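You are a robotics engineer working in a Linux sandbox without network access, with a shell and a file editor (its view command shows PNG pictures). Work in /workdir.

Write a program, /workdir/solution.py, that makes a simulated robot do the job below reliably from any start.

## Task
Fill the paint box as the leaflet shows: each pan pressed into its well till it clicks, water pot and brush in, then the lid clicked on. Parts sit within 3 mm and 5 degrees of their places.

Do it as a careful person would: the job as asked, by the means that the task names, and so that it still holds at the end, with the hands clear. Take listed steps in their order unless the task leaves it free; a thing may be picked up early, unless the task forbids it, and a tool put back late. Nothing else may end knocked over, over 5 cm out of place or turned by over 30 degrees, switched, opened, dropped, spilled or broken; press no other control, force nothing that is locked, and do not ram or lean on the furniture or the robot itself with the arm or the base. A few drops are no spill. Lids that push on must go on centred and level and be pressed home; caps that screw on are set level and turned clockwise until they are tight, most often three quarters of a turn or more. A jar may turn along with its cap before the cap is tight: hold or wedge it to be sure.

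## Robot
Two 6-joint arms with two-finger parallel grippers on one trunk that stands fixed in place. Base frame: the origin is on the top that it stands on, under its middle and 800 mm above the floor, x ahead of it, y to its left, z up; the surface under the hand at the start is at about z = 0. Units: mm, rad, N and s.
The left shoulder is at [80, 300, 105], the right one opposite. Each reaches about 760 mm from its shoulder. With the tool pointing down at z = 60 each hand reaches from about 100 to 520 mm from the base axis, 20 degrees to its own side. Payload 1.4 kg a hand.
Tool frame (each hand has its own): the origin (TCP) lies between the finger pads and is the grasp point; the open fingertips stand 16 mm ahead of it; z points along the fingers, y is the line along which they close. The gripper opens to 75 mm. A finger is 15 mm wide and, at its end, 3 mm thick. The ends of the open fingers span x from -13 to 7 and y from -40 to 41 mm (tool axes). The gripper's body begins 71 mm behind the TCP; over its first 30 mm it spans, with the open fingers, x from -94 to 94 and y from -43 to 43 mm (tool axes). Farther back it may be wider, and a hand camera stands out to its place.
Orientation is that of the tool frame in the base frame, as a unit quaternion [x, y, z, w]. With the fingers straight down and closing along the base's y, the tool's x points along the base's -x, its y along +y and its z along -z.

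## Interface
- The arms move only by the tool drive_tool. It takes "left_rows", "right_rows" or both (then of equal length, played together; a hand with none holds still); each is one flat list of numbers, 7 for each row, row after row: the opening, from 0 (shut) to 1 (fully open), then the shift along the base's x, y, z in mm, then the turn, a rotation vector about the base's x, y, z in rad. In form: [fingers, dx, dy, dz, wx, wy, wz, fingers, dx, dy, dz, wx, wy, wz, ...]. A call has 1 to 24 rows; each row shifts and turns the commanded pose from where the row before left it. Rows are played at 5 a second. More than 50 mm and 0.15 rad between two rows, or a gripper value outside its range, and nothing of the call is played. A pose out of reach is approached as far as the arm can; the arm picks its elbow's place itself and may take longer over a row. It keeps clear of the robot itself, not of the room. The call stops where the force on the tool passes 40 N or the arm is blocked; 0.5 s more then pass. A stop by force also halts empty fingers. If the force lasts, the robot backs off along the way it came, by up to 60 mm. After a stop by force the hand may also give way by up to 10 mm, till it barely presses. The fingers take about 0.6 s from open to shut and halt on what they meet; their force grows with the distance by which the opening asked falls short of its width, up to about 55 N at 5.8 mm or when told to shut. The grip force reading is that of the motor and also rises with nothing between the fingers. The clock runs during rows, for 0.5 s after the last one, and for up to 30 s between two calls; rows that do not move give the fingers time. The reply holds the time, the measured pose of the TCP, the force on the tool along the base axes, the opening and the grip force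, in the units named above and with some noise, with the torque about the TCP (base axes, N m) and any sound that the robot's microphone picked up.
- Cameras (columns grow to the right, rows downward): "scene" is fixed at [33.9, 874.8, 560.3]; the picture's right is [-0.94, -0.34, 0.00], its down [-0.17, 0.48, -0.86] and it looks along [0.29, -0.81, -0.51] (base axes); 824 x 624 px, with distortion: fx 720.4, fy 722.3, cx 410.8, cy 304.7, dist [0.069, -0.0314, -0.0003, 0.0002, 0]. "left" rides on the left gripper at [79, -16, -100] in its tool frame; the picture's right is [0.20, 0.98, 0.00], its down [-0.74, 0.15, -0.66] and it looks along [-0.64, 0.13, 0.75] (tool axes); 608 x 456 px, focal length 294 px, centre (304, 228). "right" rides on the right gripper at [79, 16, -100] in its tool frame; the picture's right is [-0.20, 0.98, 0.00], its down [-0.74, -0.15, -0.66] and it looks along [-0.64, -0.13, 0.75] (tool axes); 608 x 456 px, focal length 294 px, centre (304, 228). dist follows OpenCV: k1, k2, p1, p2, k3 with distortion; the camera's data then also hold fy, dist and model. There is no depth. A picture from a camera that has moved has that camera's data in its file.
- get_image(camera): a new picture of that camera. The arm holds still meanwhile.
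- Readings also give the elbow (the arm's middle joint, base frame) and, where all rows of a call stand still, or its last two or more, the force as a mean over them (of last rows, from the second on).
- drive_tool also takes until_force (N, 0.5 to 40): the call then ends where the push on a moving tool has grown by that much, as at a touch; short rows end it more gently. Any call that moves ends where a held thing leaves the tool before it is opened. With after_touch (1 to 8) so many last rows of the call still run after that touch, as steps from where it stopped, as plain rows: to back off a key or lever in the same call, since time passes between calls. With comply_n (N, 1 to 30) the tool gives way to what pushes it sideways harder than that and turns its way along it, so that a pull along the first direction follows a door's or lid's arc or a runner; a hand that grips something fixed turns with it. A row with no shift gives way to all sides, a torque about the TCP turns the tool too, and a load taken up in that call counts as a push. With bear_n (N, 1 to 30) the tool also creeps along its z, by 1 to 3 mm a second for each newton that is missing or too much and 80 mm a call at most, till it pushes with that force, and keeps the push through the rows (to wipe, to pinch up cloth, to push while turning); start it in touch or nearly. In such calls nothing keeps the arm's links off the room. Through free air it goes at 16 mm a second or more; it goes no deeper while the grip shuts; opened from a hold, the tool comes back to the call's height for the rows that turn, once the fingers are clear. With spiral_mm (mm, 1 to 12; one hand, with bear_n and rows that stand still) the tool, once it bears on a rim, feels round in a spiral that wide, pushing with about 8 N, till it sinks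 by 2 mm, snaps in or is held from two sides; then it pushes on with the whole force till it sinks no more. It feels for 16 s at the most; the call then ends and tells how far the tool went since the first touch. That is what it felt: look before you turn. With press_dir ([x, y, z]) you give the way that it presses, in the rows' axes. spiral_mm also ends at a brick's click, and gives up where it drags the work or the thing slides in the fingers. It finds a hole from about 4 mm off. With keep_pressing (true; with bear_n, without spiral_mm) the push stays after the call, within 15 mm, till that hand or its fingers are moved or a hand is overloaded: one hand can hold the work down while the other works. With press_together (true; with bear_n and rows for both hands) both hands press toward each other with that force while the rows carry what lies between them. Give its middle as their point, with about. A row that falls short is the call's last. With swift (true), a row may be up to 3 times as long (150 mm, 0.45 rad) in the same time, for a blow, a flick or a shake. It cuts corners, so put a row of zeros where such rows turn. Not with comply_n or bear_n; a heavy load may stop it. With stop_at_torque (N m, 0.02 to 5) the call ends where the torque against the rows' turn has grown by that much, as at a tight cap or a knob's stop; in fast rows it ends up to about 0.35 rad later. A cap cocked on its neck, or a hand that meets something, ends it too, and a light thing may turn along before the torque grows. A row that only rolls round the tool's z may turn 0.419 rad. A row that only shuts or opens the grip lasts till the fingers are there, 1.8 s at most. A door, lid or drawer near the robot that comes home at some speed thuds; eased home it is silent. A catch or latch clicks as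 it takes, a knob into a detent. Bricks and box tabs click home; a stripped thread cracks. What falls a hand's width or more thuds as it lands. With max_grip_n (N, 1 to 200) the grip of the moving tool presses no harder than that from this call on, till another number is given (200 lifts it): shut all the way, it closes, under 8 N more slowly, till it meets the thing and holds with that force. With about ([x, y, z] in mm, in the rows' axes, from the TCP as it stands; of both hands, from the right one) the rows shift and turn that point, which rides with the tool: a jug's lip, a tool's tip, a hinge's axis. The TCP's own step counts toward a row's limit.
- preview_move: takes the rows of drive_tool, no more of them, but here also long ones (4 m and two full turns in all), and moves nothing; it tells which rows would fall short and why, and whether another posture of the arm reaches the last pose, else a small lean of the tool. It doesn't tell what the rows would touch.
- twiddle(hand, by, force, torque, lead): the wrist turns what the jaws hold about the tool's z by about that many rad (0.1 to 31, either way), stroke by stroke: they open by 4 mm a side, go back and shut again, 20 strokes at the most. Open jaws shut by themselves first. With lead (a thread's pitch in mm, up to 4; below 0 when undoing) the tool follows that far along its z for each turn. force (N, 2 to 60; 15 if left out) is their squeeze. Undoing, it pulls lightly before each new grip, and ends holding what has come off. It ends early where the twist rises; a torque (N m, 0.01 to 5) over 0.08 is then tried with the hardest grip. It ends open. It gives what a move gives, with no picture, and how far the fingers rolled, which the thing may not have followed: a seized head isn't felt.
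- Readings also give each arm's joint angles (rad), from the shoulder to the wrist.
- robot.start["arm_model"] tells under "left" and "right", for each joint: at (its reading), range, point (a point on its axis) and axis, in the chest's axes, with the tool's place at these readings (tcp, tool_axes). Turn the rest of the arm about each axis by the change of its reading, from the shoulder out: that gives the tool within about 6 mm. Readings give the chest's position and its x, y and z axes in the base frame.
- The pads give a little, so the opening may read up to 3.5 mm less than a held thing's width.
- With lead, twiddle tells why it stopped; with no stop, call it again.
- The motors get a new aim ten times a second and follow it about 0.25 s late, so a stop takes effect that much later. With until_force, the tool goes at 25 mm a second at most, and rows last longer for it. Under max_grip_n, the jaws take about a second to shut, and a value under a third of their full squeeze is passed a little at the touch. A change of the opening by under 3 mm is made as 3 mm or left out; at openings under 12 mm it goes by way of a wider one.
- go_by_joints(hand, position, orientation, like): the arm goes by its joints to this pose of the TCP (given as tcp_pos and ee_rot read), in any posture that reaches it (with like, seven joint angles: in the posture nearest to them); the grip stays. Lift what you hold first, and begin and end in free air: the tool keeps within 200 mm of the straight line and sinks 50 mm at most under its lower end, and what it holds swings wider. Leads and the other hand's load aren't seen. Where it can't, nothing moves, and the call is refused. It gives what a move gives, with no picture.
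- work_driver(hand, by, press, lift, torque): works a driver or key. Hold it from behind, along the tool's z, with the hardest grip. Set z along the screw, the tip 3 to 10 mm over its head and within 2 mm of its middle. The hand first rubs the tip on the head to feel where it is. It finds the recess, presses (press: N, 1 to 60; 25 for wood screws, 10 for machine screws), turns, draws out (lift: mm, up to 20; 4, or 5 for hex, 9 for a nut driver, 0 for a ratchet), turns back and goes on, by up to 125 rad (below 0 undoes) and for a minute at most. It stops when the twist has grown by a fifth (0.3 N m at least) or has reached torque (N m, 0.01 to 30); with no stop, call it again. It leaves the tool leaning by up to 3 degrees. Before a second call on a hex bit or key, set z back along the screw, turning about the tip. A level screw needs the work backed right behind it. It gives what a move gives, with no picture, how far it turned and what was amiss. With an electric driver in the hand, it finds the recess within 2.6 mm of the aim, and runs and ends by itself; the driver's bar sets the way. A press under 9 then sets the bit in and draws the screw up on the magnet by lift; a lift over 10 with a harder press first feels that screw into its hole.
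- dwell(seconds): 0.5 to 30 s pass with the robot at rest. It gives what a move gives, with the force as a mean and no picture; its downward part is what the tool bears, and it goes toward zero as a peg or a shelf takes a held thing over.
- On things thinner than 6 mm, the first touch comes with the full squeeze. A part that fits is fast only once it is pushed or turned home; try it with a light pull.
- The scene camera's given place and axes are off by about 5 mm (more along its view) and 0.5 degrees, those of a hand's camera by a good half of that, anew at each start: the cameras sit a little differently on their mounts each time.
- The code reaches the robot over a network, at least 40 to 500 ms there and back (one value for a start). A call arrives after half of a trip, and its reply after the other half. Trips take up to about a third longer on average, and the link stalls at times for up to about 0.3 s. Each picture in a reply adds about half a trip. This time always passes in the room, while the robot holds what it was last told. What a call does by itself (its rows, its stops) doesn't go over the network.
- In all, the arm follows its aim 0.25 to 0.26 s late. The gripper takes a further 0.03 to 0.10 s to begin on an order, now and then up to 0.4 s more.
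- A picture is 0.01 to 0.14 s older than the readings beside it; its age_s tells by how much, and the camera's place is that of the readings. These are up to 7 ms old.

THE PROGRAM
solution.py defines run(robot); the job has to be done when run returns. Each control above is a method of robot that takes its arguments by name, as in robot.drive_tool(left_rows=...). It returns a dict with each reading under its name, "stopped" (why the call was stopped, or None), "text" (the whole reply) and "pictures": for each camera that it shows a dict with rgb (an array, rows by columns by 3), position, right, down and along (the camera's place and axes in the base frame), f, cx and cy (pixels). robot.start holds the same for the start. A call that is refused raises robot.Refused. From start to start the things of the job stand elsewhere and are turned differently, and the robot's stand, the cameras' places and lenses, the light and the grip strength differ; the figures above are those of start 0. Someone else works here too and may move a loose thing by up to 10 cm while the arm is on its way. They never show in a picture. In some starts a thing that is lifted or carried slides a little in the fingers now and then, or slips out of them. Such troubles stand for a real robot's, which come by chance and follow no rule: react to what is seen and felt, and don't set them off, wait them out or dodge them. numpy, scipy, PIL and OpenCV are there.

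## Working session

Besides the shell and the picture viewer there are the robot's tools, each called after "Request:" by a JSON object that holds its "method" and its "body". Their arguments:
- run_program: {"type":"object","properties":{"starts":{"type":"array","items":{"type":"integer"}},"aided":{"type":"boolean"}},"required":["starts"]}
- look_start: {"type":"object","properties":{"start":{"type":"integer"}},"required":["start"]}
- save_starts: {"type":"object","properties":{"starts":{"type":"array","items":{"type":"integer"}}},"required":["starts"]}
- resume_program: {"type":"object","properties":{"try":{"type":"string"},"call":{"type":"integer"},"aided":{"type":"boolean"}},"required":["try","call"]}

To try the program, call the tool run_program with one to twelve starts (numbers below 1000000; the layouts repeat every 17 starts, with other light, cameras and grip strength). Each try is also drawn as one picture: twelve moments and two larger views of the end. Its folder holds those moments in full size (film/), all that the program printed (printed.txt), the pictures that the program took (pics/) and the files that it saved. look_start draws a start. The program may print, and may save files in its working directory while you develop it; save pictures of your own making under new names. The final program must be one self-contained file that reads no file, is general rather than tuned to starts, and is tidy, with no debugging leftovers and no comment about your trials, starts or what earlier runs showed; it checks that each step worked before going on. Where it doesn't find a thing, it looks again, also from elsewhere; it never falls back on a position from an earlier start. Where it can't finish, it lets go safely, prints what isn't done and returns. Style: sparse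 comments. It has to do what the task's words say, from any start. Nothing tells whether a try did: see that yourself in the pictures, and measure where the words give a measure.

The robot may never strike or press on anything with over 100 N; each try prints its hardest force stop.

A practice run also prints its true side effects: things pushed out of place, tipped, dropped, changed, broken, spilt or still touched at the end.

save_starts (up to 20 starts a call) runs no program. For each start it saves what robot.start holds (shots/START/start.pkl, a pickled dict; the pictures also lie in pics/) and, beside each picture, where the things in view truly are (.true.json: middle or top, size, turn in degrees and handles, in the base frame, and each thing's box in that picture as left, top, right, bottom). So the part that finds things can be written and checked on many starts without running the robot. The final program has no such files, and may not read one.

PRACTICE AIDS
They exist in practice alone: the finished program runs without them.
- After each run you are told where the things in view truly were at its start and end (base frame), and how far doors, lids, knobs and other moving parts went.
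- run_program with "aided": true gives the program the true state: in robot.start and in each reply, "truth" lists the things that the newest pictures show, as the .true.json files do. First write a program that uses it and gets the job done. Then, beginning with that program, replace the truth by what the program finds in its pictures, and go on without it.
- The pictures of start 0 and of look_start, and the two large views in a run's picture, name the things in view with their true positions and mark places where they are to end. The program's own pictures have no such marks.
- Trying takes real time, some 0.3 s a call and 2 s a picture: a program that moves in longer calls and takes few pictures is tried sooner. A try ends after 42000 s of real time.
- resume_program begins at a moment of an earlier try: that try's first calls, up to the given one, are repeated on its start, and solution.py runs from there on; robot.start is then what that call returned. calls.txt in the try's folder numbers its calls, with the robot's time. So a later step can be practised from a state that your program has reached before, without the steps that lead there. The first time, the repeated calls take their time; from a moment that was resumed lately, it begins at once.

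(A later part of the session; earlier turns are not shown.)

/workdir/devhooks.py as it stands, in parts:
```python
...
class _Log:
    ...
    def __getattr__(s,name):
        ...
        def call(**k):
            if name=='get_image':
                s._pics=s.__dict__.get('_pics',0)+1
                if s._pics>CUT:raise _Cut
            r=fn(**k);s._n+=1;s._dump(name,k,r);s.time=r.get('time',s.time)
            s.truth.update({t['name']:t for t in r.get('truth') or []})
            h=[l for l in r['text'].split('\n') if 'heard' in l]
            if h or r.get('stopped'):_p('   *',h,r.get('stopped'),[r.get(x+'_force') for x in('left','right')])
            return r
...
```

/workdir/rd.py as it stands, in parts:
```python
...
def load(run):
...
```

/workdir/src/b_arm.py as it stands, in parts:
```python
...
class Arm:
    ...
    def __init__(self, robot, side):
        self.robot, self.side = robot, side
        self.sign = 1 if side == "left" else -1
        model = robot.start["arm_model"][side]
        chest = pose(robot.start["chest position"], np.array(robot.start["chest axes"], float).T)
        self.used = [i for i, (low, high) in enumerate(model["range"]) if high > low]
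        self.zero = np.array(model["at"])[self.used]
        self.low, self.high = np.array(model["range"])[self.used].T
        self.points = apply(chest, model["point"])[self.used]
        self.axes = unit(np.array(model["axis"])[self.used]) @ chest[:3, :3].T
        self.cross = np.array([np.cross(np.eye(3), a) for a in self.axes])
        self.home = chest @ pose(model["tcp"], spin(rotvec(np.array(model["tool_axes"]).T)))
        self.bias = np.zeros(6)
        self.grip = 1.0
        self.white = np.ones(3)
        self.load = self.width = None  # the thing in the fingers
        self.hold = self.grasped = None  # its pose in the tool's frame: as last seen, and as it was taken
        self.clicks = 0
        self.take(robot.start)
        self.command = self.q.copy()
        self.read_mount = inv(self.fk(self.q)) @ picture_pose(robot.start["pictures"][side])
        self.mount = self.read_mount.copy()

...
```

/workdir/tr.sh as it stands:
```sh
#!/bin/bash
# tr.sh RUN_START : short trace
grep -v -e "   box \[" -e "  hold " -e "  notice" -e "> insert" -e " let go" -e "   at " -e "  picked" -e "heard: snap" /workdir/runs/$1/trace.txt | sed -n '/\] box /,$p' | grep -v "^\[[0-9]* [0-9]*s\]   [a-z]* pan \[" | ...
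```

```bash
cd /workdir && (for r in 014_start0 014_start5 014_start9 014_start12 014_start15 014_start16; do python grab.py $r; done > tmp/grab14.txt 2>&1 &) ; ./tr.sh 014_start16 150
```

```text
[42 86s] box [286.  -44.7  28. ] h1 l0 board [340. -40.   0.] h0 l0 [(array([-6.5,  7.8, -6.2, 37.8, 55.2, -3.3]), array([-4. , -1.4, -0.8]), array([ 
[42 86s]   water pot [ 467.1 -148.7   18.3] h-3 l0 [0.86] true [460.0, -149.0, 23.0] h-122.0 l0
[42 86s]   brush [415.3 -48.5  16.6] h0 l0 [0.6] true [410.0, -50.0, 23.0] h55.0 l90
[42 86s]   lid [ 308.3 -342.7   20.5] h158 l1 [0.43, 0.84] true [303.0, -349.0, 37.0] h67.0 l0
[44 104s] FOUND yellow pan [462.5 331.6  11.8] h96 l0 0.69 true [474.0, 320.0, 8.0] h95.0 l0
[44 104s] plan left g 15 w 32 pitch 0 picklean 0 seat 0.0s
[73 160s]   press True [-0.3, -1.1, 2.9] true [318.0, 30.0, 30.0] h-90.0 l1
[73 160s]   entered True [1] [ 0.5 -0.1 -0.3  0.3 -0.5 -0.2] true [318.0, 30.0, 30.0] h-90.0 l1
[78 168s]   misfit 1.27 true [318.0, 30.0, 30.0] h-91.0 l0
[78 168s] FINISH yellow pan True clicked True cpu 23
[80 172s] FOUND orange pan [227.7 249.2  19.4] h131 l0 0.89 true [233.0, 241.0, 17.0] h-50.0 l0
[80 172s] plan left g 75 w 32 pitch 0 picklean 0 seat 0.0s
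[108 219s]   press True [-2.6, 1.5, 0.7] true [318.0, -8.0, 30.0] h-90.0 l2
[108 219s]   entered True [2] [-0.6 -0.6 -0.5 -0.1 -0.2  0. ] true [318.0, -8.0, 30.0] h-90.0 l2
[113 226s]   misfit 0.95 true [318.0, -8.0, 30.0] h-90.0 l0
[113 226s] FINISH orange pan True clicked True cpu 26
[115 230s] FOUND red pan [320.9 185.8  17.4] h48 l0 0.9 true [324.0, 177.0, 17.0] h47.0 l0
[115 230s] plan left g 15 w 32 pitch 0 picklean 0 seat 0.0s
[145 284s]   press True [1.3, -2.5, 1.7] true [318.0, -46.0, 30.0] h-89.0 l0
[145 284s]   entered True [3] [-0.4 -0.3 -0.4  0.3 -0.3  0.7] true [318.0, -46.0, 30.0] h-89.0 l0
[150 291s]   misfit 0.54 true [318.0, -46.0, 30.0] h-89.0 l0
[150 291s] FINISH red pan True clicked True cpu 29
[152 296s] FOUND pink pan [361.8 315.7   8.5] h150 l0 0.79 true [370.0, 304.0, 8.0] h149.0 l0
[152 296s] plan left g 105 w 22 pitch 0 picklean 0 seat 0.0s
[184 351s]   press False [-11.5, 14.4, -4.6] true [317.0, -84.0, 33.0] h91.0 l11
[184 351s]   entered False [1] [-3.7 -0.3  1.   0.6 -0.1  0.2] true [317.0, -84.0, 33.0] h91.0 l11
[200 376s]   !! enter the left hand cannot reach
[200 376s]   !! insert the left hand cannot reach
[200 376s]  > recover
[202 378s]  > set_aside
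[209 395s] FOUND pink pan [392.9  93.5  18.9] h0 l0 0.78 true [398.0, 83.0, 17.0] h-1.0 l0
[209 395s] plan left g 14 w 32 pitch 12 picklean 12 seat 0.0s
[237 442s]   press True [0.6, -0.9, -0.2] true [318.0, -84.0, 30.0] h-90.0 l0
[237 442s]   entered True [1] [ 0.5  0.   1.1 -0.9 -0.1 -0.3] true [318.0, -84.0, 30.0] h-90.0 l0
[242 450s]   misfit 0.78 true [318.0, -84.0, 30.0] h-90.0 l0
[242 450s] FINISH pink pan True clicked True cpu 35
[244 454s] FOUND purple pan [213.2 189.5  17.5] h79 l0 0.83 true [218.0, 183.0, 17.0] h-102.0 l0
[244 454s] plan left g 15 w 32 pitch 0 picklean 0 seat 0.0s
[272 507s]   press True [1.4, -4.2, 0.8] true [269.0, 30.0, 30.0] h90.0 l1
[272 507s]   entered True [1] [ 1.6  0.2  0.1 -0.4 -0.3  0.2] true [269.0, 30.0, 30.0] h90.0 l1
[277 514s]   misfit 0.96 true [269.0, 30.0, 30.0] h90.0 l0
[277 514s] FINISH purple pan True clicked True cpu 37
[279 518s] FOUND blue pan [365.4 255.1  17.2] h98 l0 0.85 true [373.0, 245.0, 17.0] h-83.0 l0
[279 518s] plan left g 15 w 32 pitch 0 picklean 0 seat 0.0s
[307 571s]   press True [-0.8, -0.6, -2.6] true [268.0, -8.0, 30.0] h90.0 l2
[307 571s]   entered True [1] [ 0.4 -0.6  0.4 -0.6 -0.1 -0.2] true [268.0, -8.0, 30.0] h90.0 l2
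[312 578s]   misfit 0.88 true [269.0, -8.0, 30.0] h90.0 l0
[312 578s] FINISH blue pan True clicked True cpu 39
[314 581s] FOUND green pan [260.9 142.4  16.4] h77 l0 0.85 true [264.0, 136.0, 17.0] h-104.0 l0
[314 581s] plan left g 15 w 32 pitch 0 picklean 0 seat 0.0s
[341 634s]   press True [-4.1, 6.7, -2.6] true [269.0, -46.0, 30.0] h90.0 l0
[341 634s]   entered True [3] [-0.6  0.9 -0.2  0.8  0.6  0.2] true [269.0, -46.0, 30.0] h90.0 l0
[346 642s]   misfit 0.54 true [269.0, -46.0, 30.0] h90.0 l0
[346 642s] FINISH green pan True clicked True cpu 41
[348 646s] FOUND brown pan [422.7 277.   12.3] h150 l18 0.87 true [432.0, 266.0, 13.0] h148.0 l18
[348 646s] plan left g 75 w 32 pitch 0 picklean 18 seat 0.0s
[377 696s]   press False [-4.5, 7.0, 0.0] true [272.0, -99.0, 36.0] h92.0 l1
[377 696s]   entered False [0] [  1.6 -14.6   3.7  -2.8  -0.4  -0.3] true [272.0, -99.0, 36.0] h92.0 l1
[402 734s]   press False [-1.6, 4.7, 4.1] true [275.0, -90.0, 36.0] h91.0 l0
[402 734s]   entered False [0, 1] [ 4.2 -5.8  4.3 -1.4 -1.  -0.3] true [275.0, -90.0, 36.0] h91.0 l0
[426 772s]    * [] stopped in row 4 (left hand): the arm was blocked; the commanded pose is now the measured one [[-1.9, 4.1, 2.8], [0.3, -0.4, 1.3]]
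[426 772s]   !! press the left hand was stopped: stopped in row 4 (left hand): the arm was blocked; the commanded pose is now the measured one
[426 772s]   !! enter the left hand was stopped: stopped in row 4 (left hand): the arm was blocked; the commanded pose is now the measured one
[426 772s]   !! insert the left hand was stopped: stopped in row 4 (left hand): the arm was blocked; the commanded pose is now the measured one
[426 772s]  > recover
[428 774s]  > set_aside
[435 788s] FOUND brown pan [250.3 121.6  16. ] h87 l0 0.79 true [255.0, 115.0, 17.0] h86.0 l0
[435 788s] plan left g 105 w 22 pitch 0 picklean 0 seat 0.0s
[463 835s]   press True [-4.6, 7.7, -2.9] true [273.0, -88.0, 30.0] h92.0 l0
[463 835s]   entered True [0] [-1.1 -0.9 -0.9 -0.2  0.  -0.1] true [273.0, -88.0, 30.0] h92.0 l0
[468 843s]   misfit 0.81 true [273.0, -88.0, 30.0] h92.0 l0
[468 843s] FINISH brown pan True clicked True cpu 48
[471 853s] FOUND water pot [ 461.7 -136.6   22.1] h-0 l0 0.73 true [460.0, -149.0, 23.0] h-122.0 l0
[471 853s] plan right g 105 w 36 pitch 0 picklean 0 seat 0.2s
[499 904s]   press False [-1.7, -4.7, 7.5] true [304.0, -128.0, 37.0] h86.0 l7
[499 904s]   entered False [1] [-0.9  0.4  1.7  0.1  0.3  0.1] true [304.0, -128.0, 37.0] h86.0 l7
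[517 936s]   press False [-0.1, -1.0, 7.4] true [304.0, -128.0, 38.0] h84.0 l8
[517 936s]   entered False [1, 3] [ 1.6  0.9  1.7  0.4 -0.5 -0.2] true [304.0, -128.0, 38.0] h84.0 l8
[535 964s]   press False [-3.1, -2.8, 4.1] true [304.0, -127.0, 39.0] h85.0 l2
[535 964s]   entered True [1, 3, 0] [-0.   0.9  4.   0.3  0.1  0.4] true [304.0, -127.0, 39.0] h85.0 l2
[540 974s]   misfit 1.71 true [304.0, -128.0, 37.0] h85.0 l7
[542 978s]   misfit 1.37 true [304.0, -128.0, 37.0] h85.0 l7
[542 978s] FINISH water pot False clicked False cpu 53
[544 983s] FOUND water pot [ 307.5 -120.8   43.3] h-146 l6 0.63 true [304.0, -128.0, 37.0] h85.0 l7
[546 986s]   misfit 1.81 true [304.0, -128.0, 37.0] h85.0 l7
[548 990s]   misfit 1.62 true [304.0, -128.0, 37.0] h85.0 l7
[548 990s] FINISH water pot False clicked False cpu 54
[548 990s] plan right g 225 w 36 pitch 0 picklean 6 seat 0.2s
[575 1036s]   press False [2.2, 1.9, 0.5] true [304.0, -127.0, 36.0] h-35.0 l1
[575 1036s]   entered True [0] [-0.2 -0.1 -0.6  0.1 -0.4  0.5] true [304.0, -127.0, 36.0] h-35.0 l1
[580 1045s]   misfit 0.55 true [303.0, -128.0, 36.0] h-35.0 l0
[580 1045s] FINISH water pot True clicked False cpu 56
[582 1048s] FOUND brush [411.9 -36.3  24. ] h2 l4 0.58 true [410.0, -50.0, 23.0] h55.0 l90
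[582 1048s] plan right g 22 w 12 pitch 10 picklean 6 seat 0.1s
[600 1077s]   entered True [3] [ 1.3  1.7 10.9  0.5 -0.1 -0. ] true [242.0, -56.0, 36.0] h-99.0 l88
[605 1085s]   misfit 0.71 true [242.0, -56.0, 28.0] h-4.0 l90
[605 1085s] FINISH brush True clicked False cpu 61
[607 1089s] FOUND lid [ 313.3 -344.2   24.7] h159 l1 0.78 true [303.0, -349.0, 37.0] h67.0 l0
[607 1089s] plan right g 101 w 24 pitch 0 picklean 1 seat 0.1s
[634 1131s]   press True [-2.4, 0.0, 0.5] true [288.0, -53.0, 50.0] h92.0 l0
[634 1131s]   entered True [1] [-0.   0.2  0.6 -0.2  0.5  0. ] true [288.0, -53.0, 50.0] h92.0 l0
[639 1138s]   misfit 0.32 true [288.0, -53.0, 50.0] h92.0 l0
[639 1138s] FINISH lid True clicked True cpu 64
[640 1143s] end cpu 64 pics 118
```

```bash
cd /workdir && ./tr.sh 014_start12 140 | grep -v "  press" 
```

```text
[41 84s] box [279.4 -54.2  28. ] h-0 l0 board [330. -50.   0.] h-0 l0 [(array([-15.6,   7.1,  13.7,  48. , -17.1,  50. ]), array([2. , 0.6, 
[41 84s]   water pot [225.7  92.6  20.7] h6 l0 [0.85] true [233.0, 93.0, 23.0] h-149.0 l0
[41 84s]   brush [405.3 -58.8  24.5] h-1 l0 [0.54] true [410.0, -50.0, 23.0] h62.0 l90
[41 84s]   lid [ 364.3 -334.9   27.3] h15 l0 [0.66, 0.27, 0.22, 0.24] true [374.0, -329.0, 37.0] h-73.0 l0
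[44 107s] FOUND yellow pan [348.1 234.1  15.8] h107 l0 0.79 true [362.0, 231.0, 17.0] h-73.0 l0
[44 107s] plan left g 15 w 32 pitch 0 picklean 0 seat 0.0s
[70 160s]   entered True [1] [-1.5  0.8  0.9 -0.2  0.1 -0.2] true [318.0, 30.0, 31.0] h90.0 l3
[75 168s]   misfit 0.96 true [318.0, 30.0, 30.0] h90.0 l0
[75 168s] FINISH yellow pan True clicked True cpu 24
[77 172s] FOUND orange pan [182.8 248.5  15.6] h81 l23 0.92 true [197.0, 249.0, 14.0] h79.0 l27
[77 172s] plan right g 13 w 33 pitch 24 picklean 35 seat 0.0s
[80 183s]   !! pick the right hand was stopped: out of reach
[80 183s]  > recover
[86 196s] FOUND orange pan [182.4 248.3  14.8] h80 l22 0.92 true [197.0, 249.0, 14.0] h79.0 l27
[86 196s] plan right g 13 w 33 pitch 24 picklean 35 seat 0.0s
[89 207s]   !! pick the right hand was stopped: out of reach
[89 207s]  > recover
[94 219s] FOUND orange pan [182.4 248.4  14.6] h81 l21 0.89 true [197.0, 249.0, 14.0] h79.0 l27
[94 219s] plan right g 13 w 33 pitch 24 picklean 33 seat 0.0s
[97 230s]   !! pick the right hand was stopped: out of reach
[97 230s]  > recover
[102 243s] FOUND orange pan [182.5 248.2  14.8] h80 l23 0.91 true [197.0, 249.0, 14.0] h79.0 l27
[102 243s] plan right g 13 w 33 pitch 24 picklean 35 seat 0.0s
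[105 254s]   !! pick the right hand was stopped: out of reach
[105 254s]  > recover
[110 266s] FOUND orange pan [182.8 248.5  14.8] h79 l28 0.86 true [197.0, 249.0, 14.0] h79.0 l27
[110 266s] plan left g 108 w 22 pitch 36 picklean 9 put [270.5 142.9  16.8] h135 l0 0.3s
[116 279s]  > put_down
[124 296s] FOUND orange pan [280.1 145.6  16.6] h136 l0 0.83 true [290.0, 148.0, 17.0] h137.0 l0
[124 296s] plan left g 75 w 32 pitch 0 picklean 0 seat 0.0s
[153 346s]   entered False [0] [ 1.  -1.5  5.7  0.3 -0.3  0.3] true [321.0, -8.0, 37.0] h91.0 l4
[175 381s]   entered True [0, 1] [-1.6 -0.5  0.1 -0.   0.2  0.6] true [319.0, -8.0, 30.0] h91.0 l2
[180 389s]   misfit 0.88 true [318.0, -8.0, 30.0] h91.0 l0
[180 389s] FINISH orange pan True clicked True cpu 35
[182 393s] FOUND red pan [477. 234.   7.] h95 l90 0.77 true [490.0, 231.0, 11.0] h168.0 l90
[182 393s] plan left g 6 w 32 pitch 108 picklean 18 put [247.5 153.3  19.8] h0 l90 4.8s
[190 413s]  > put_down
[198 427s] FOUND red pan [252.2 156.2  18.8] h97 l90 0.8 true [264.0, 156.0, 20.0] h170.0 l90
[198 427s] plan left g 10 w 32 pitch 60 picklean 30 put [277.5 153.5  21.2] h0 l30 0.3s
[200 432s]   !! pick it does not lie as it seemed to
[200 432s]  > recover
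[204 440s] FOUND red pan [252.  154.6  19.2] h85 l90 0.81 true [264.0, 156.0, 20.0] h170.0 l90
[204 440s] plan left g 10 w 32 pitch 60 picklean 30 put [267.6 143.5  21.2] h0 l30 0.3s
[212 455s]  > put_down
[220 471s] FOUND red pan [262.9 149.2  15.9] h-1 l0 0.86 true [275.0, 149.0, 17.0] h179.0 l0
[220 471s] plan left g 15 w 32 pitch 0 picklean 0 seat 0.0s
[249 522s]   entered True [3] [-0.8 -0.9  0.2  0.1  0.2  0. ] true [318.0, -46.0, 30.0] h91.0 l3
[254 529s]   misfit 0.57 true [318.0, -46.0, 30.0] h91.0 l0
[254 529s] FINISH red pan True clicked True cpu 50
[256 532s] FOUND pink pan [333.5 102.9  15.2] h91 l0 0.83 true [345.0, 103.0, 17.0] h-90.0 l0
[256 532s] plan right g 14 w 32 pitch 12 picklean 12 seat 0.0s
[289 594s]   entered False [0] [ 2.7  0.2  3.5 -0.1 -0.9  0.1] true [323.0, -84.0, 36.0] h-90.0 l1
[313 634s]    * [] stopped in row 4 (right hand): the force on the tool passed its limit at 41 N (the readings are from after the stop); the
[313 634s]   !! press the right hand was stopped: stopped in row 4 (right hand): the force on the tool passed its limit at 41 N (the reading
[313 634s]   !! enter the right hand was stopped: stopped in row 4 (right hand): the force on the tool passed its limit at 41 N (the reading
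[313 634s]   !! insert the right hand was stopped: stopped in row 4 (right hand): the force on the tool passed its limit at 41 N (the readin
[313 634s]  > recover
[315 637s]  > set_aside
[324 659s] FOUND pink pan [292.5 104.   15.9] h0 l0 0.85 true [303.0, 104.0, 17.0] h-180.0 l0
[324 659s] plan right g 75 w 32 pitch 0 picklean 0 seat 0.1s
[354 719s]    * ['heard: pop'] None [[3.5, 1.4, 1.4], [0.4, 1.0, 1.9]]
[354 719s]   entered True [2] [ 0.1 -0.1  1.   0.5 -0.3 -0. ] true [319.0, -84.0, 30.0] h90.0 l0
[359 727s]   misfit 1.02 true [319.0, -84.0, 30.0] h90.0 l0
[359 727s] FINISH pink pan True clicked True cpu 56
[362 735s] FOUND purple pan [246.1 222.2  14.8] h141 l0 0.95 true [261.0, 222.0, 17.0] h141.0 l0
[362 735s] plan left g 75 w 32 pitch 0 picklean 0 seat 0.1s
[389 781s]   entered True [2] [-1.7  0.4 -0.2  0.   0.5 -0.1] true [270.0, 30.0, 30.0] h90.0 l0
[394 789s]   misfit 0.55 true [270.0, 30.0, 30.0] h90.0 l0
[394 789s] FINISH purple pan True clicked True cpu 60
[396 792s] FOUND blue pan [350.  154.   14.6] h100 l0 0.9 true [363.0, 154.0, 17.0] h100.0 l0
[396 792s] plan left g 75 w 32 pitch 0 picklean 0 seat 0.0s
[426 842s]   entered True [2] [-1.1 -0.5  0.6 -1.   0.3 -0. ] true [270.0, -8.0, 30.0] h90.0 l0
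[431 849s]   misfit 0.58 true [270.0, -8.0, 30.0] h90.0 l0
[431 849s] FINISH blue pan True clicked True cpu 62
[433 853s] FOUND green pan [418.2 144.   12.6] h70 l0 0.87 true [431.0, 145.0, 17.0] h-110.0 l0
[433 853s] plan left g 15 w 32 pitch 0 picklean 0 seat 0.0s
[461 908s]   entered True [2] [-2.3 -0.2  1.4 -0.1  0.3  0.6] true [270.0, -45.0, 31.0] h91.0 l3
[466 915s]   misfit 0.63 true [270.0, -46.0, 30.0] h91.0 l0
[466 915s] FINISH green pan True clicked True cpu 64
[468 919s] FOUND brown pan [408.7 101.5  13.4] h90 l0 0.84 true [420.0, 103.0, 17.0] h-90.0 l0
[468 919s] plan left g 15 w 32 pitch 0 picklean 0 seat 0.0s
[501 981s]   entered False [3] [-4.6  3.6  7.4  0.5  0.3 -0. ] true [266.0, -79.0, 36.0] h90.0 l1
[526 1022s]   entered False [3, 2] [-1.8 -0.   4.7 -0.3 -0.4  0. ] true [271.0, -83.0, 34.0] h90.0 l3
[551 1062s]   entered False [3, 2, 2] [-0.2  5.5  7.1  1.  -0.4  0.5] true [274.0, -75.0, 36.0] h91.0 l1
[576 1103s]   entered False [3, 2, 2, 3] [-4.5  1.6  7.2 -0.1  0.1  0.1] true [267.0, -81.0, 36.0] h90.0 l2
[581 1110s]   misfit 1.4 true [266.0, -80.0, 36.0] h91.0 l0
[583 1114s]   misfit 1.51 true [266.0, -80.0, 36.0] h91.0 l0
[583 1114s] FINISH brown pan False clicked False cpu 68
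[586 1124s] FOUND brown pan [259.6 -83.6  34. ] h92 l0 0.84 true [266.0, -80.0, 36.0] h91.0 l0
[588 1128s]   misfit 0.79 true [266.0, -80.0, 36.0] h91.0 l0
[588 1128s]  > push_home
[603 1150s]   misfit 1.76 true [268.0, -83.0, 36.0] h89.0 l23
[605 1154s]   misfit 2.26 true [268.0, -83.0, 36.0] h89.0 l23
[605 1154s] FINISH brown pan False clicked False cpu 70
[605 1154s] plan right g 15 w 32 pitch 0 picklean 0 seat 0.0s
[607 1157s]   !! pick it does not lie as it seemed to
[607 1157s]  > recover
[611 1164s] FOUND brown pan [259.8 -88.3  35.6] h90 l24 0.91 true [268.0, -83.0, 36.0] h89.0 l23
[613 1167s]   misfit 3.9 true [268.0, -83.0, 36.0] h89.0 l23
[615 1172s]   misfit 4.14 true [268.0, -83.0, 36.0] h89.0 l23
[615 1172s] FINISH brown pan False clicked False cpu 72
[615 1172s] plan right g 16 w 32 pitch 12 picklean 15 seat 0.0s
[617 1175s]   !! pick it does not lie as it seemed to
[617 1175s]  > recover
[621 1182s] FOUND brown pan [258.9 -86.5  35.8] h90 l25 0.89 true [268.0, -83.0, 36.0] h89.0 l23
[623 1185s]   misfit 2.44 true [268.0, -83.0, 36.0] h89.0 l23
[625 1190s]   misfit 2.09 true [268.0, -83.0, 36.0] h89.0 l23
[625 1190s] FINISH brown pan False clicked False cpu 74
[625 1190s] plan right g 17 w 33 pitch 24 picklean 12 seat 0.0s
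[654 1237s]   entered True [2] [-1.2  2.1 -4.9  0.4  0.9  0.3] true [270.0, -83.0, 31.0] h89.0 l4
[659 1245s]   misfit 0.51 true [270.0, -83.0, 30.0] h89.0 l0
[659 1245s] FINISH brown pan True clicked True cpu 76
[662 1254s] FOUND water pot [221.7  90.6  21.4] h5 l0 0.83 true [233.0, 93.0, 23.0] h-149.0 l0
[662 1254s] plan right g 105 w 36 pitch 0 picklean 0 seat 0.1s
[688 1311s]   entered False [5] [-6.   0.6  1.2  0.1  1.1  0.2] true [297.0, -124.0, 41.0] h54.0 l3
[708 1344s]   entered True [5, 7] [-2.4 -0.4 -1.9 -0.2  0.9 -0. ] true [301.0, -124.0, 36.0] h53.0 l1
[713 1353s]   misfit 0.87 true [301.0, -124.0, 36.0] h53.0 l0
[713 1353s] FINISH water pot True clicked False cpu 80
[738 1414s] survey left
[751 1444s] survey right
[753 1450s] FOUND brush [401.4 -53.5  15.5] h-0 l1 0.52 true [410.0, -50.0, 23.0] h61.0 l90
[753 1450s] plan right g 32 w 12 pitch 0 picklean 1 seat 0.1s
[773 1484s]   entered True [0] [ 0.6  2.9  8.8  0.7 -0.2 -0. ] true [240.0, -47.0, 35.0] h-35.0 l90
[778 1492s]   misfit 0.5 true [239.0, -47.0, 28.0] h-5.0 l90
[778 1492s] FINISH brush True clicked False cpu 95
[780 1496s] FOUND lid [ 359.2 -334.5   20.8] h17 l1 0.8 true [374.0, -329.0, 37.0] h-73.0 l0
[780 1496s] plan right g 136 w 24 pitch 0 picklean 1 seat 0.1s
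[813 1554s]   entered False [0] [-1.4 -2.3  3.  -0.3  0.3 -0.8] true [287.0, -50.0, 53.0] h90.0 l2
[838 1592s]   entered False [0, 2] [-2.7 -2.1  6.2 -0.2  0.4  0.3] true [285.0, -50.0, 56.0] h91.0 l0
[859 1624s]   entered True [0, 2, 1] [-3.6 -1.   1.4 -0.4  1.  -0.1] true [286.0, -49.0, 50.0] h90.0 l0
[864 1632s]   misfit 0.24 true [286.0, -49.0, 50.0] h90.0 l0
[864 1632s] FINISH lid True clicked True cpu 101
[865 1637s] end cpu 101 pics 163
```

```bash
cd /workdir && ./tr.sh 014_start15 140 | grep -v "  press" 
```

```text
[42 101s] box [285.2 -48.4  28. ] h2 l0 board [335. -45.   0.] h1 l0 [(array([-15.4,   5.5,   4.1,  14.6, -30. , -15. ]), array([ 0.2,  4. ,
[42 101s]   water pot [288.3 199.9  15.5] h-7 l0 [0.77] true [291.0, 188.0, 23.0] h74.0 l0
[42 101s]   brush [411.7 -49.2  19.2] h1 l0 [0.54] true [410.0, -50.0, 23.0] h63.0 l90
[42 101s]   lid [ 372.5 -322.7   26.2] h60 l0 [0.25, 0.82] true [371.0, -327.0, 37.0] h-31.0 l0
[44 122s] FOUND yellow pan [359.  313.3   5.9] h23 l0 0.65 true [365.0, 311.0, 8.0] h22.0 l0
[44 122s] plan left g 15 w 32 pitch 0 picklean 0 seat 0.0s
[76 188s]   entered False [1] [-0.2  1.7  5.2 -0.1  0.   0.2] true [318.0, 33.0, 37.0] h-89.0 l4
[95 224s]   entered True [1, 2] [-1.4 -1.4  0.2  0.3  0.1  0.1] true [318.0, 30.0, 30.0] h-89.0 l1
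[100 233s]   misfit 1.55 true [318.0, 30.0, 30.0] h-89.0 l0
[100 233s] FINISH yellow pan True clicked True cpu 24
[102 238s] FOUND orange pan [190.7 124.1   9.3] h1 l0 0.79 true [191.0, 125.0, 8.0] h180.0 l0
[102 238s] plan left g 15 w 32 pitch 0 picklean 0 seat 0.0s
[104 243s]   !! pick it does not lie as it seemed to
[104 243s]  > recover
[108 252s] FOUND orange pan [190.  124.1   9.8] h0 l0 0.8 true [191.0, 125.0, 8.0] h180.0 l0
[108 252s] plan right g 15 w 32 pitch 0 picklean 0 seat 0.0s
[141 323s]   entered False [0] [ 0.4  0.2  1.   0.6 -0.5  0.1] true [317.0, -8.0, 31.0] h-89.0 l1
[165 369s]   entered True [0, 2] [-1.7  1.1 -0.1 -0.2  0.5 -0.1] true [318.0, -8.0, 31.0] h-90.0 l1
[166 370s]    * ['heard: pop'] None [[1.5, -0.2, -0.9], [-2.1, -4.4, 0.6]]
[170 378s]   misfit 0.71 true [318.0, -8.0, 31.0] h-90.0 l0
[170 378s] FINISH orange pan True clicked True cpu 28
[173 387s] FOUND red pan [369.3 240.   12.4] h2 l0 0.85 true [371.0, 236.0, 17.0] h-179.0 l0
[173 387s] plan left g 15 w 32 pitch 0 picklean 0 seat 0.0s
[204 453s]   entered False [2] [ 0.5 -2.   1.2  0.1 -0.4 -0.1] true [318.0, -45.0, 31.0] h90.0 l4
[228 502s]   entered False [2, 3] [-0.6 -1.3  1.4 -0.4  0.4  0.3] true [318.0, -46.0, 32.0] h91.0 l4
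[252 551s]   entered False [2, 3, 3] [ 2.5 -1.1  5.6 -0.9 -0.7  0.3] true [321.0, -45.0, 36.0] h91.0 l3
[277 602s]   entered False [2, 3, 3, 2] [ 0.6 -1.6  0.8 -0.1 -0.4 -0.5] true [318.0, -45.0, 31.0] h90.0 l4
[282 610s]   misfit 0.72 true [318.0, -45.0, 31.0] h91.0 l0
[282 610s]  > push_home
[293 630s]   misfit 0.52 true [318.0, -45.0, 30.0] h90.0 l0
[293 630s] FINISH red pan True clicked True cpu 34
[295 635s] FOUND pink pan [403.9 179.4  16.9] h1 l0 0.74 true [407.0, 174.0, 17.0] h180.0 l0
[295 635s] plan left g 14 w 32 pitch 12 picklean 12 seat 0.0s
[327 700s]    * [] stopped in row 4 (left hand): the arm was blocked; the commanded pose is now the measured one [[0.3, 1.2, 2.5], [0.2, -0.
[327 700s]   !! press the left hand was stopped: stopped in row 4 (left hand): the arm was blocked; the commanded pose is now the measured o
[327 700s]   !! enter the left hand was stopped: stopped in row 4 (left hand): the arm was blocked; the commanded pose is now the measured o
[327 700s]   !! insert the left hand was stopped: stopped in row 4 (left hand): the arm was blocked; the commanded pose is now the measured 
[327 700s]  > recover
[329 703s]  > set_aside
[336 720s] FOUND pink pan [227.9 130.7  17.5] h-0 l0 0.82 true [229.0, 126.0, 17.0] h179.0 l0
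[336 720s] plan right g 75 w 32 pitch 0 picklean 0 seat 0.1s
[368 794s]   entered True [3] [-0.6  0.8  0.2 -0.2 -0.8  0.1] true [318.0, -83.0, 30.0] h90.0 l0
[373 803s]   misfit 0.65 true [318.0, -83.0, 30.0] h90.0 l0
[373 803s] FINISH pink pan True clicked True cpu 39
[376 812s] FOUND purple pan [291.2 250.   14. ] h74 l0 0.79 true [295.0, 245.0, 17.0] h-107.0 l0
[376 812s] plan left g 15 w 32 pitch 0 picklean 0 seat 0.0s
[404 874s]   entered False [3] [ 3.  -0.   5.8 -0.2 -0.6  0.7] true [272.0, 31.0, 36.0] h91.0 l4
[429 921s]    * ['heard: pop'] None [[1.4, -2.0, 0.4], [2.0, -0.2, 0.8]]
[429 921s]   entered True [3, 1] [ 0.3 -0.7  1.6 -1.  -0.5 -0.2] true [269.0, 31.0, 32.0] h90.0 l4
[434 930s]   misfit 1.37 true [269.0, 31.0, 31.0] h90.0 l0
[434 930s] FINISH purple pan True clicked True cpu 41
[436 934s] FOUND blue pan [470.7 150.5   7.7] h88 l26 0.74 true [472.0, 146.0, 14.0] h87.0 l27
[436 934s] plan left g 102 w 22 pitch 36 picklean 10 put [252.1 117.9  16.8] h0 l0 0.3s
[444 952s]  > put_down
[453 971s] FOUND blue pan [252.2 124.6  15.3] h-3 l0 0.8 true [254.0, 121.0, 17.0] h-3.0 l0
[453 971s] plan left g 15 w 32 pitch 0 picklean 0 seat 0.0s
[479 1029s]   entered True [2] [-0.7 -1.8  0.6  0.5 -0.2 -0.4] true [269.0, -7.0, 30.0] h-90.0 l2
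[484 1038s]   misfit 0.53 true [269.0, -7.0, 30.0] h-90.0 l0
[484 1038s] FINISH blue pan True clicked True cpu 46
[496 1068s] survey left
[510 1109s] survey right
[513 1121s] FOUND green pan [470.4 272.9   5.6] h136 l89 0.84 true [475.0, 266.0, 11.0] h40.0 l90
[513 1121s] plan left g 7 w 32 pitch 96 picklean 7 put [231.9 117.6  19.8] h45 l90 5.0s
[521 1143s]  > put_down
[529 1160s] FOUND green pan [232.9 119.2  19.1] h138 l90 0.93 true [234.0, 117.0, 20.0] h23.0 l90
[529 1160s] plan left g 80 w 32 pitch 60 picklean 31 put [231.8 127.6  21.2] h0 l30 0.3s
[536 1178s]   !! pick the fingers do not hold it as they should
[536 1178s]  > recover
[540 1186s] FOUND green pan [218.7 127.9  19.6] h-94 l91 0.82 true [220.0, 124.0, 20.0] h24.0 l90
[540 1186s] plan left g 80 w 32 pitch 60 picklean 31 put [251.9 117.8  21.2] h45 l30 0.3s
[547 1203s]  > put_down
[556 1224s] FOUND green pan [249.4 118.5  17.2] h45 l0 0.71 true [249.0, 114.0, 17.0] h45.0 l0
[556 1224s] plan left g 15 w 32 pitch 0 picklean 0 seat 0.0s
[586 1289s]   entered True [2] [ 0.3 -1.   1.8  0.5  0.1  0.3] true [269.0, -45.0, 30.0] h-89.0 l1
[591 1298s]   misfit 0.57 true [269.0, -45.0, 30.0] h-89.0 l0
[591 1298s] FINISH green pan True clicked True cpu 64
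[593 1302s] FOUND brown pan [419.3 107.6  11.6] h94 l19 0.84 true [420.0, 103.0, 17.0] h-90.0 l0
[593 1302s] plan left g 75 w 32 pitch 0 picklean 19 seat 0.0s
[595 1309s]   !! pick it does not lie as it seemed to
[595 1309s]  > recover
[599 1318s] FOUND brown pan [420.2 108.9  10.3] h95 l19 0.84 true [420.0, 103.0, 17.0] h-90.0 l0
[599 1318s] plan left g 105 w 22 pitch 0 picklean 19 seat 0.0s
[601 1323s]   !! pick it does not lie as it seemed to
[601 1323s]  > recover
[605 1331s] FOUND brown pan [420.7 109.    9.8] h95 l19 0.86 true [420.0, 103.0, 17.0] h-90.0 l0
[605 1331s] plan right g 105 w 22 pitch 0 picklean 19 seat 0.0s
[638 1404s]   entered False [0] [-6.4 -1.  -2.4 -0.6  1.8  0.1] true [263.0, -83.0, 34.0] h-92.0 l14
[663 1453s]   entered False [0, 2] [-4.6 -1.1 -0.3 -1.   1.6  0.4] true [267.0, -83.0, 33.0] h-90.0 l14
[688 1501s]   entered False [0, 2, 3] [ 1.1 -0.4 -0.6 -0.1 -0.7 -0.1] true [269.0, -83.0, 33.0] h-90.0 l11
[713 1548s]   entered False [0, 2, 3, 2] [-6.3 -5.1  3.6 -1.1  1.  -0.4] true [262.0, -87.0, 36.0] h-91.0 l2
[718 1558s]   misfit 2.15 true [261.0, -88.0, 36.0] h-91.0 l0
[720 1562s]   misfit 0.85 true [261.0, -88.0, 36.0] h-91.0 l0
[720 1562s]  > push_home
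[735 1590s]   misfit 2.07 true [261.0, -88.0, 36.0] h-91.0 l0
[737 1596s]   misfit 1.43 true [261.0, -88.0, 36.0] h-91.0 l0
[737 1596s] FINISH brown pan False clicked False cpu 73
[739 1600s] FOUND brown pan [262.4 -84.8  35.8] h88 l12 0.73 true [261.0, -88.0, 36.0] h-91.0 l0
[741 1604s]   misfit 2.03 true [261.0, -88.0, 36.0] h-91.0 l0
[743 1608s]   misfit 1.21 true [261.0, -88.0, 36.0] h-91.0 l0
[743 1608s] FINISH brown pan False clicked False cpu 75
[743 1608s] plan left g 45 w 22 pitch 0 picklean 12 seat 0.0s
[778 1690s]   entered False [3] [-2.1 -1.5  2.2  0.3 -0.3 -0.3] true [270.0, -82.0, 33.0] h91.0 l1
[803 1737s]   entered False [3, 2] [-0.1 -0.3  2.2  0.4 -0.4 -0.3] true [270.0, -82.0, 33.0] h91.0 l1
[827 1784s]   entered False [3, 2, 3] [ 1.1 -0.6  5.   0.2 -0.5  0.2] true [272.0, -82.0, 35.0] h91.0 l3
[852 1832s]   entered False [3, 2, 3, 2] [ 0.1  0.4  1.3  0.7 -0.2  0. ] true [270.0, -82.0, 33.0] h91.0 l0
[857 1842s]   misfit 0.58 true [270.0, -82.0, 31.0] h91.0 l0
[857 1842s]  > push_home
[872 1868s]   misfit 0.6 true [270.0, -83.0, 30.0] h90.0 l0
[872 1868s] FINISH brown pan True clicked True cpu 82
[874 1873s] FOUND water pot [289.3 193.   19.4] h-0 l0 0.75 true [291.0, 188.0, 23.0] h74.0 l0
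[874 1873s] plan left g 45 w 36 pitch 0 picklean 0 seat 0.2s
[903 1938s]   entered True [1] [ 0.8 -1.2  4.2 -0.4  0.  -0.2] true [299.0, -124.0, 36.0] h-137.0 l0
[908 1950s]   misfit 0.64 true [299.0, -124.0, 36.0] h-137.0 l0
[908 1950s] FINISH water pot True clicked False cpu 85
[912 1963s] FOUND brush [412.5 -48.6  20.4] h0 l0 0.63 true [410.0, -50.0, 23.0] h60.0 l90
[912 1963s] plan right g 32 w 12 pitch 0 picklean 0 seat 0.1s
[933 2005s]   entered True [3] [-2.1 -0.8  6.9 -0.5  0.1  0.3] true [237.0, -50.0, 35.0] h-83.0 l89
[938 2014s]   misfit 0.73 true [238.0, -50.0, 29.0] h-180.0 l90
[938 2014s] FINISH brush True clicked False cpu 90
[940 2019s] FOUND lid [ 372.2 -325.9   24.4] h59 l0 0.87 true [371.0, -327.0, 37.0] h-32.0 l0
[940 2019s] plan right g 101 w 24 pitch 0 picklean 0 seat 0.1s
[973 2088s]   entered False [1] [-0.8  1.7  4.9  0.2 -0.3  0.2] true [286.0, -47.0, 56.0] h90.0 l0
[998 2133s]   entered False [1, 0] [-0.5  1.5  2.8 -0.4 -0.2 -0.2] true [286.0, -46.0, 53.0] h90.0 l2
[1020 2172s]   entered True [1, 0, 2] [-0.7  0.9 -1.1 -0.4  0.4  0.2] true [286.0, -49.0, 50.0] h90.0 l0
[1025 2181s]   misfit 0.14 true [286.0, -49.0, 50.0] h90.0 l0
[1025 2181s] FINISH lid True clicked True cpu 97
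[1026 2186s] end cpu 97 pics 173
```

```bash
cd /workdir && grep -l spiral *.py; cat tmp/grab14.txt; python - <<'E'
import pickle
f=open('runs/014_start15/log.pkl','rb');n=0
while True:
    try:e=pickle.load(f)
    except EOFError:break
    if n in(164,165,166):print(n,e[0],e[2]['text'][:900]);print([t for t in e[2]['truth'] if 'orange' in t['name'] or 'box' in t['name']])
    n+=1
    if n>170:break
E
```

```text
164 drive_tool time: 367.1
left_tcp_pos: [283.9, 422.2, 154.9]
left_ee_rot: [-0.176, 0.977, -0.001, 0.117]
left_force: [0.7, 0.4, 0.0]
left_mean force: [0.84, 0.38, -0.38]
left_wrist_torque: [0.03, -0.03, 0.04]
left_finger_gap: 75.0
left_finger_force: 0.0
left_joint angles: [-0.525, -0.098, 0.0, 1.784, 1.234, 1.487, -0.161]
left_elbow: [55.1, 297.1, 367.9]
right_tcp_pos: [315.0, -8.9, 35.1]
right_ee_rot: [0.718, -0.695, -0.009, 0.022]
right_force: [2.6, -1.7, 30.2]
right_mean force: [0.59, -1.5, 29.86]
right_wrist_torque: [0.2, -0.15, 0.08]
right_finger_gap: 32.0
right_finger_force: 58.2
right_joint angles: [0.915, 0.654, 0.0, 1.314, 1.211, 1.548, -0.689]
right_elbow: [170.1, -157.1, 314.0]
right joints allow a turn about the tool's z of: [2.793, -1.396]
chest position: [0.1, 0.1, 105.1]
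chest axes: [[1.0, 0.0, 0.0003], [0.0, 1.0, 0.0], [-0.0003, 0.0, 1.0]]
[{'name': 'orange paint pan', 'centre': [318.0, -8.0, 30.0], 'size': [22.0, 33.0, 16.0], 'yaw': -90.0, 'tilt': 1, 'foot_top_z': [22.0, 39.0]}, {'name': 'paint box lid', 'centre': [371.0, -327.0, 37.0], 'size': [210.0, 125.0, 55.0], 'yaw': -31.0, 'tilt': 0, 'foot_top_z': [9.0, 64.0]}, {'name': 'porcelain paint box', 'centre': [285.0, -50.0, 19.0], 'size': [210.0, 125.0, 19.0], 'yaw': -90.0, 'tilt': 0, 'foot_top_z': [9.0, 28.0]}, {'name': 'paint box board', 'centre': [335.0, -50.0, 11.0], 'size': [600.0, 260.0, 21.0], 'yaw': -90.0, 'tilt': 0, 'foot_top_z': [0.0, 21.0]}, {'name': 'paint box leaflet', 'centre': [617.0, 149.0, 133.0], 'size': [420.0, 193.0, 265.0], 'yaw': -88.0, 'tilt': 0, 'foot_top_z': [0.0, 265.0]}]
165 drive_tool time: 368.8
left_tcp_pos: [283.9, 422.2, 155.0]
left_ee_rot: [-0.176, 0.977, -0.001, 0.118]
left_force: [0.6, 0.5, -0.6]
left_wrist_torque: [0.06, -0.04, 0.02]
left_finger_gap: 75.0
left_finger_force: 0.1
left_joint angles: [-0.525, -0.098, 0.0, 1.784, 1.234, 1.487, -0.161]
left_elbow: [55.1, 297.1, 367.9]
right_tcp_pos: [317.6, -7.4, 43.6]
right_ee_rot: [0.719, -0.695, -0.008, 0.011]
right_force: [1.4, 1.3, 6.2]
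right_wrist_torque: [-0.01, 0.03, 0.03]
right_finger_gap: 32.0
right_finger_force: 58.4
right_joint angles: [0.913, 0.639, 0.0, 1.306, 1.218, 1.553, -0.689]
right_elbow: [168.0, -159.8, 317.0]
right joints allow a turn about the tool's z of: [2.793, -1.396]
chest position: [0.1, 0.1, 105.1]
chest axes: [[1.0, 0.0, 0.0001], [0.0, 1.0, 0.0], [-0.0001, 0.0, 1.0]]
heard: snap
[{'name': 'orange paint pan', 'centre': [318.0, -8.0, 31.0], 'size': [22.0, 33.0, 16.0], 'yaw': -90.0, 'tilt': 1, 'foot_top_z': [22.0, 39.0]}, {'name': 'paint box lid', 'centre': [371.0, -327.0, 37.0], 'size': [210.0, 125.0, 55.0], 'yaw': -31.0, 'tilt': 0, 'foot_top_z': [9.0, 64.0]}, {'name': 'porcelain paint box', 'centre': [285.0, -50.0, 19.0], 'size': [210.0, 125.0, 19.0], 'yaw': -90.0, 'tilt': 0, 'foot_top_z': [9.0, 28.0]}, {'name': 'paint box board', 'centre': [335.0, -50.0, 11.0], 'size': [600.0, 260.0, 21.0], 'yaw': -90.0, 'tilt': 0, 'foot_top_z': [0.0, 21.0]}, {'name': 'paint box leaflet', 'centre': [617.0, 149.0, 133.0], 'size': [420.0, 193.0, 265.0], 'yaw': -88.0, 'tilt': 0, 'foot_top_z': [0.0, 265.0]}]
166 drive_tool time: 370.5
left_tcp_pos: [283.9, 422.2, 155.0]
left_ee_rot: [-0.176, 0.977, -0.001, 0.118]
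left_force: [1.5, -0.2, -0.9]
left_mean force: [0.81, 0.11, -0.46]
left_wrist_torque: [0.11, -0.03, 0.11]
left_finger_gap: 75.0
left_finger_force: 0.1
left_joint angles: [-0.525, -0.098, 0.0, 1.784, 1.234, 1.487, -0.161]
left_elbow: [55.1, 297.1, 367.9]
right_tcp_pos: [316.9, -7.4, 44.6]
right_ee_rot: [0.719, -0.695, -0.008, 0.011]
right_force: [-2.1, -4.4, 0.6]
right_mean force: [-0.89, -2.9, 0.74]
right_wrist_torque: [-0.01, -0.08, 0.04]
right_finger_gap: 37.0
right_finger_force: 0.1
right_joint angles: [0.915, 0.637, 0.0, 1.304, 1.222, 1.552, -0.689]
right_elbow: [168.0, -159.8, 317.0]
right joints allow a turn about the tool's z of: [2.793, -1.396]
chest position: [0.1, 0.1, 105.1]
chest axes: [[1.0, 0.0, 0.0], [0.0, 1.0, 0.0], [0.0, 0.0, 1.0]]
heard: pop
[{'name': 'orange paint pan', 'centre': [318.0, -8.0, 31.0], 'size': [22.0, 33.0, 16.0], 'yaw': -90.0, 'tilt': 0, 'foot_top_z': [23.0, 39.0]}, {'name': 'paint box lid', 'centre': [371.0, -327.0, 37.0], 'size': [210.0, 125.0, 55.0], 'yaw': -31.0, 'tilt': 0, 'foot_top_z': [9.0, 64.0]}, {'name': 'porcelain paint box', 'centre': [285.0, -50.0, 19.0], 'size': [210.0, 125.0, 19.0], 'yaw': -90.0, 'tilt': 0, 'foot_top_z': [9.0, 28.0]}, {'name': 'paint box board', 'centre': [335.0, -50.0, 11.0], 'size': [600.0, 260.0, 21.0], 'yaw': -90.0, 'tilt': 0, 'foot_top_z': [0.0, 21.0]}, {'name': 'paint box leaflet', 'centre': [617.0, 149.0, 133.0], 'size': [420.0, 193.0, 265.0], 'yaw': -88.0, 'tilt': 0, 'foot_top_z': [0.0, 265.0]}]
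```

```bash
cd /workdir && cat > calls.py <<'E'
"""calls.py RUN side thing a b"""
import sys,glob,pickle,numpy as np,os
run=glob.glob('/workdir/runs/'+sys.argv[1]+'*')[0];side=sys.argv[2];name=sys.argv[3]
lite=run+'/lite.pkl'
if not os.path.exists(lite):
    f=open(run+'/log.pkl','rb');L=[]
    while True:
        try:e=pickle.load(f)
        except EOFError:break
        e[2].pop('pictures',None);L.append(e)
    pickle.dump(L,open(lite,'wb'))
L=pickle.load(open(lite,'rb'))
np.set_printoptions(precision=1,suppress=True,linewidth=200)
for a,b in zip(sys.argv[4::2],sys.argv[5::2]):
  for n in range(int(a),int(b)+1):
    c,k,r=L[n]
    t=[t for t in r.get('truth') or [] if t['name'].startswith(name)];bx=[t for t in r.get('truth') or [] if t['name'].startswith('porc')]
    ts=f"{t[0]['centre']} h{t[0]['yaw']:.0f} l{t[0]['tilt']} z{t[0]['foot_top_z']}" if t else ''
    bs=f"box{bx[0]['centre'][:2]} {bx[0]['yaw']:.0f}" if bx else ''
    if c=='get_image':print(n,'pic');continue
    rows=np.reshape(k.get(side+'_rows',[0]*7),(-1,7))
    print(n,len(rows),rows[:,1:4].sum(0),r.get(side+'_tcp_pos'),'F',r.get(side+'_force'),r.get(side+'_finger_gap'),ts.replace('.0',''),bs.replace('.0',''),*[l for l in r['text'].split('\n') if 'heard' in l],(r.get('stopped') or '')[:60])
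  print()
E
python calls.py 014_start15 right orange 126 141 156 168
```

```text
126 3 [-2.8 -0.4 -0.1] [318.9, -7.5, 57.9] F [4.8, 5.5, 0.4] 32.1 [320, -8, 44] h-90 l13 z[32, 56] box[285, -50] -90 
127 pic
128 4 [-0.1 -0.1 -3.5] [317.5, -9.7, 53.4] F [3.8, 7.1, 0.8] 32.1 [319, -11, 40] h-90 l14 z[28, 52] box[285, -50] -90 
129 4 [3.6 6.5 5.2] [318.7, -7.6, 55.4] F [-1.0, -2.5, -2.3] 32.1 [320, -8, 42] h-90 l13 z[30, 54] box[285, -50] -90 
130 7 [ -3.7  -6.1 -22.3] [318.7, -6.8, 50.3] F [0.8, -1.1, 2.0] 32.1 [320, -8, 37] h-90 l13 z[25, 49] box[285, -50] -90 
131 8 [-6.   7.   5.2] [314.0, -5.3, 50.6] F [-3.9, -9.4, -2.5] 32.1 [317, -6, 38] h-91 l14 z[25, 50] box[285, -50] -90 
132 16 [ 3.2 -3.   3.3] [317.6, -7.4, 46.0] F [5.4, 8.0, 1.9] 32.1 [318, -7, 33] h-90 l8 z[22, 43] box[285, -50] -90 
133 17 [ 2.1 -2.5 -2.7] [318.9, -8.9, 44.7] F [5.7, 8.0, 2.7] 32.1 [317, -8, 31] h-90 l1 z[23, 40] box[285, -50] -90 
134 4 [ 2.  -2.2 -0.7] [319.3, -9.2, 44.6] F [4.9, 7.4, 2.5] 32.1 [318, -8, 31] h-89 l0 z[23, 39] box[285, -50] -90 
135 4 [ -3.6  -0.4 -14.7] [319.1, -9.3, 43.7] F [2.6, 4.3, 7.5] 32.1 [318, -8, 31] h-89 l1 z[23, 39] box[285, -50] -90 
136 4 [ -4.   -0.8 -14.5] [318.8, -9.4, 43.0] F [3.6, 5.1, 12.3] 32.1 [318, -8, 31] h-89 l1 z[23, 39] box[285, -50] -90 
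137 4 [ -4.4  -1.3 -14.3] [318.6, -9.3, 42.2] F [1.0, 3.2, 15.4] 32.1 [318, -8, 31] h-89 l1 z[23, 39] box[285, -50] -90 
138 4 [ -4.7  -1.7 -14.1] [318.0, -9.5, 41.3] F [2.1, 3.8, 22.6] 32.1 [318, -8, 31] h-89 l1 z[23, 39] box[285, -50] -90 
139 4 [ -4.2  -1.8 -11.6] [317.3, -10.1, 40.3] F [0.0, -0.7, 25.4] 32.1 [317, -8, 31] h-89 l1 z[23, 39] box[285, -50] -90 
140 4 [-3.6 -1.7 -9.2] [316.8, -10.9, 37.7] F [2.1, 2.4, 30.7] 32.1 [317, -8, 31] h-89 l1 z[23, 39] box[285, -50] -90 
141 4 [24.5  7.7 78.4] [319.1, -9.6, 44.3] F [3.7, 6.2, 1.8] 32.1 [317, -8, 31] h-89 l1 z[23, 40] box[285, -50] -90 

156 16 [ 2.8  2.8 -8.5] [316.6, -10.4, 46.4] F [-3.8, -7.4, -1.8] 32.1 [317, -9, 34] h-90 l7 z[24, 44] box[285, -50] -90 
157 16 [ 1.7  2.9 -2.6] [317.4, -9.4, 44.6] F [-5.2, -7.4, -1.9] 32.1 [318, -8, 31] h-90 l1 z[23, 40] box[285, -50] -90 
158 5 [-1.7  3.1 -0.3] [317.0, -8.8, 44.4] F [-4.5, -7.5, -2.0] 32.0 [318, -8, 31] h-90 l1 z[23, 40] box[285, -50] -90 
159 4 [ -3.1   0.6 -14.8] [317.2, -7.5, 43.3] F [-4.5, -7.8, 4.0] 32.0 [318, -8, 31] h-90 l1 z[23, 39] box[285, -50] -90 
160 4 [ -3.4   0.1 -14.7] [316.9, -7.3, 42.5] F [-1.4, -5.0, 10.0] 32.0 [317, -8, 31] h-90 l1 z[23, 39] box[285, -50] -90 
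161 4 [ -3.8  -0.3 -14.6] [316.8, -7.2, 41.5] F [-2.1, -3.8, 16.7] 32.0 [318, -8, 30] h-90 l1 z[22, 39] box[285, -50] -90 
162 4 [ -4.1  -0.8 -14.5] [316.6, -7.3, 40.9] F [1.3, -0.7, 23.5] 32.0 [318, -8, 30] h-90 l1 z[22, 39] box[285, -50] -90 
163 4 [ -3.7  -1.  -11.9] [316.2, -7.7, 38.3] F [-1.2, -4.1, 26.8] 32.0 [318, -8, 30] h-90 l1 z[22, 39] box[285, -50] -90 
164 4 [-3.1 -1.  -9.4] [315.0, -8.9, 35.1] F [2.6, -1.7, 30.2] 32.0 [318, -8, 30] h-90 l1 z[22, 39] box[285, -50] -90 
165 4 [21.3  2.4 79.9] [317.6, -7.4, 43.6] F [1.4, 1.3, 6.2] 32.0 [318, -8, 31] h-90 l1 z[22, 39] box[285, -50] -90 heard: snap 
166 3 [0. 0. 0.] [316.9, -7.4, 44.6] F [-2.1, -4.4, 0.6] 37.0 [318, -8, 31] h-90 l0 z[23, 39] box[285, -50] -90 heard: pop 
167 3 [ 1.2  1.6 27.7] [316.7, -7.8, 56.0] F [-1.0, -1.9, -2.9] 37.0 [318, -8, 31] h-90 l0 z[23, 39] box[285, -50] -90 
168 6 [-0.8 -1.1 27.6] [316.2, -8.6, 83.3] F [0.3, -0.5, -3.0] 37.0 [318, -8, 31] h-90 l0 z[23, 39] box[285, -50] -90 
```

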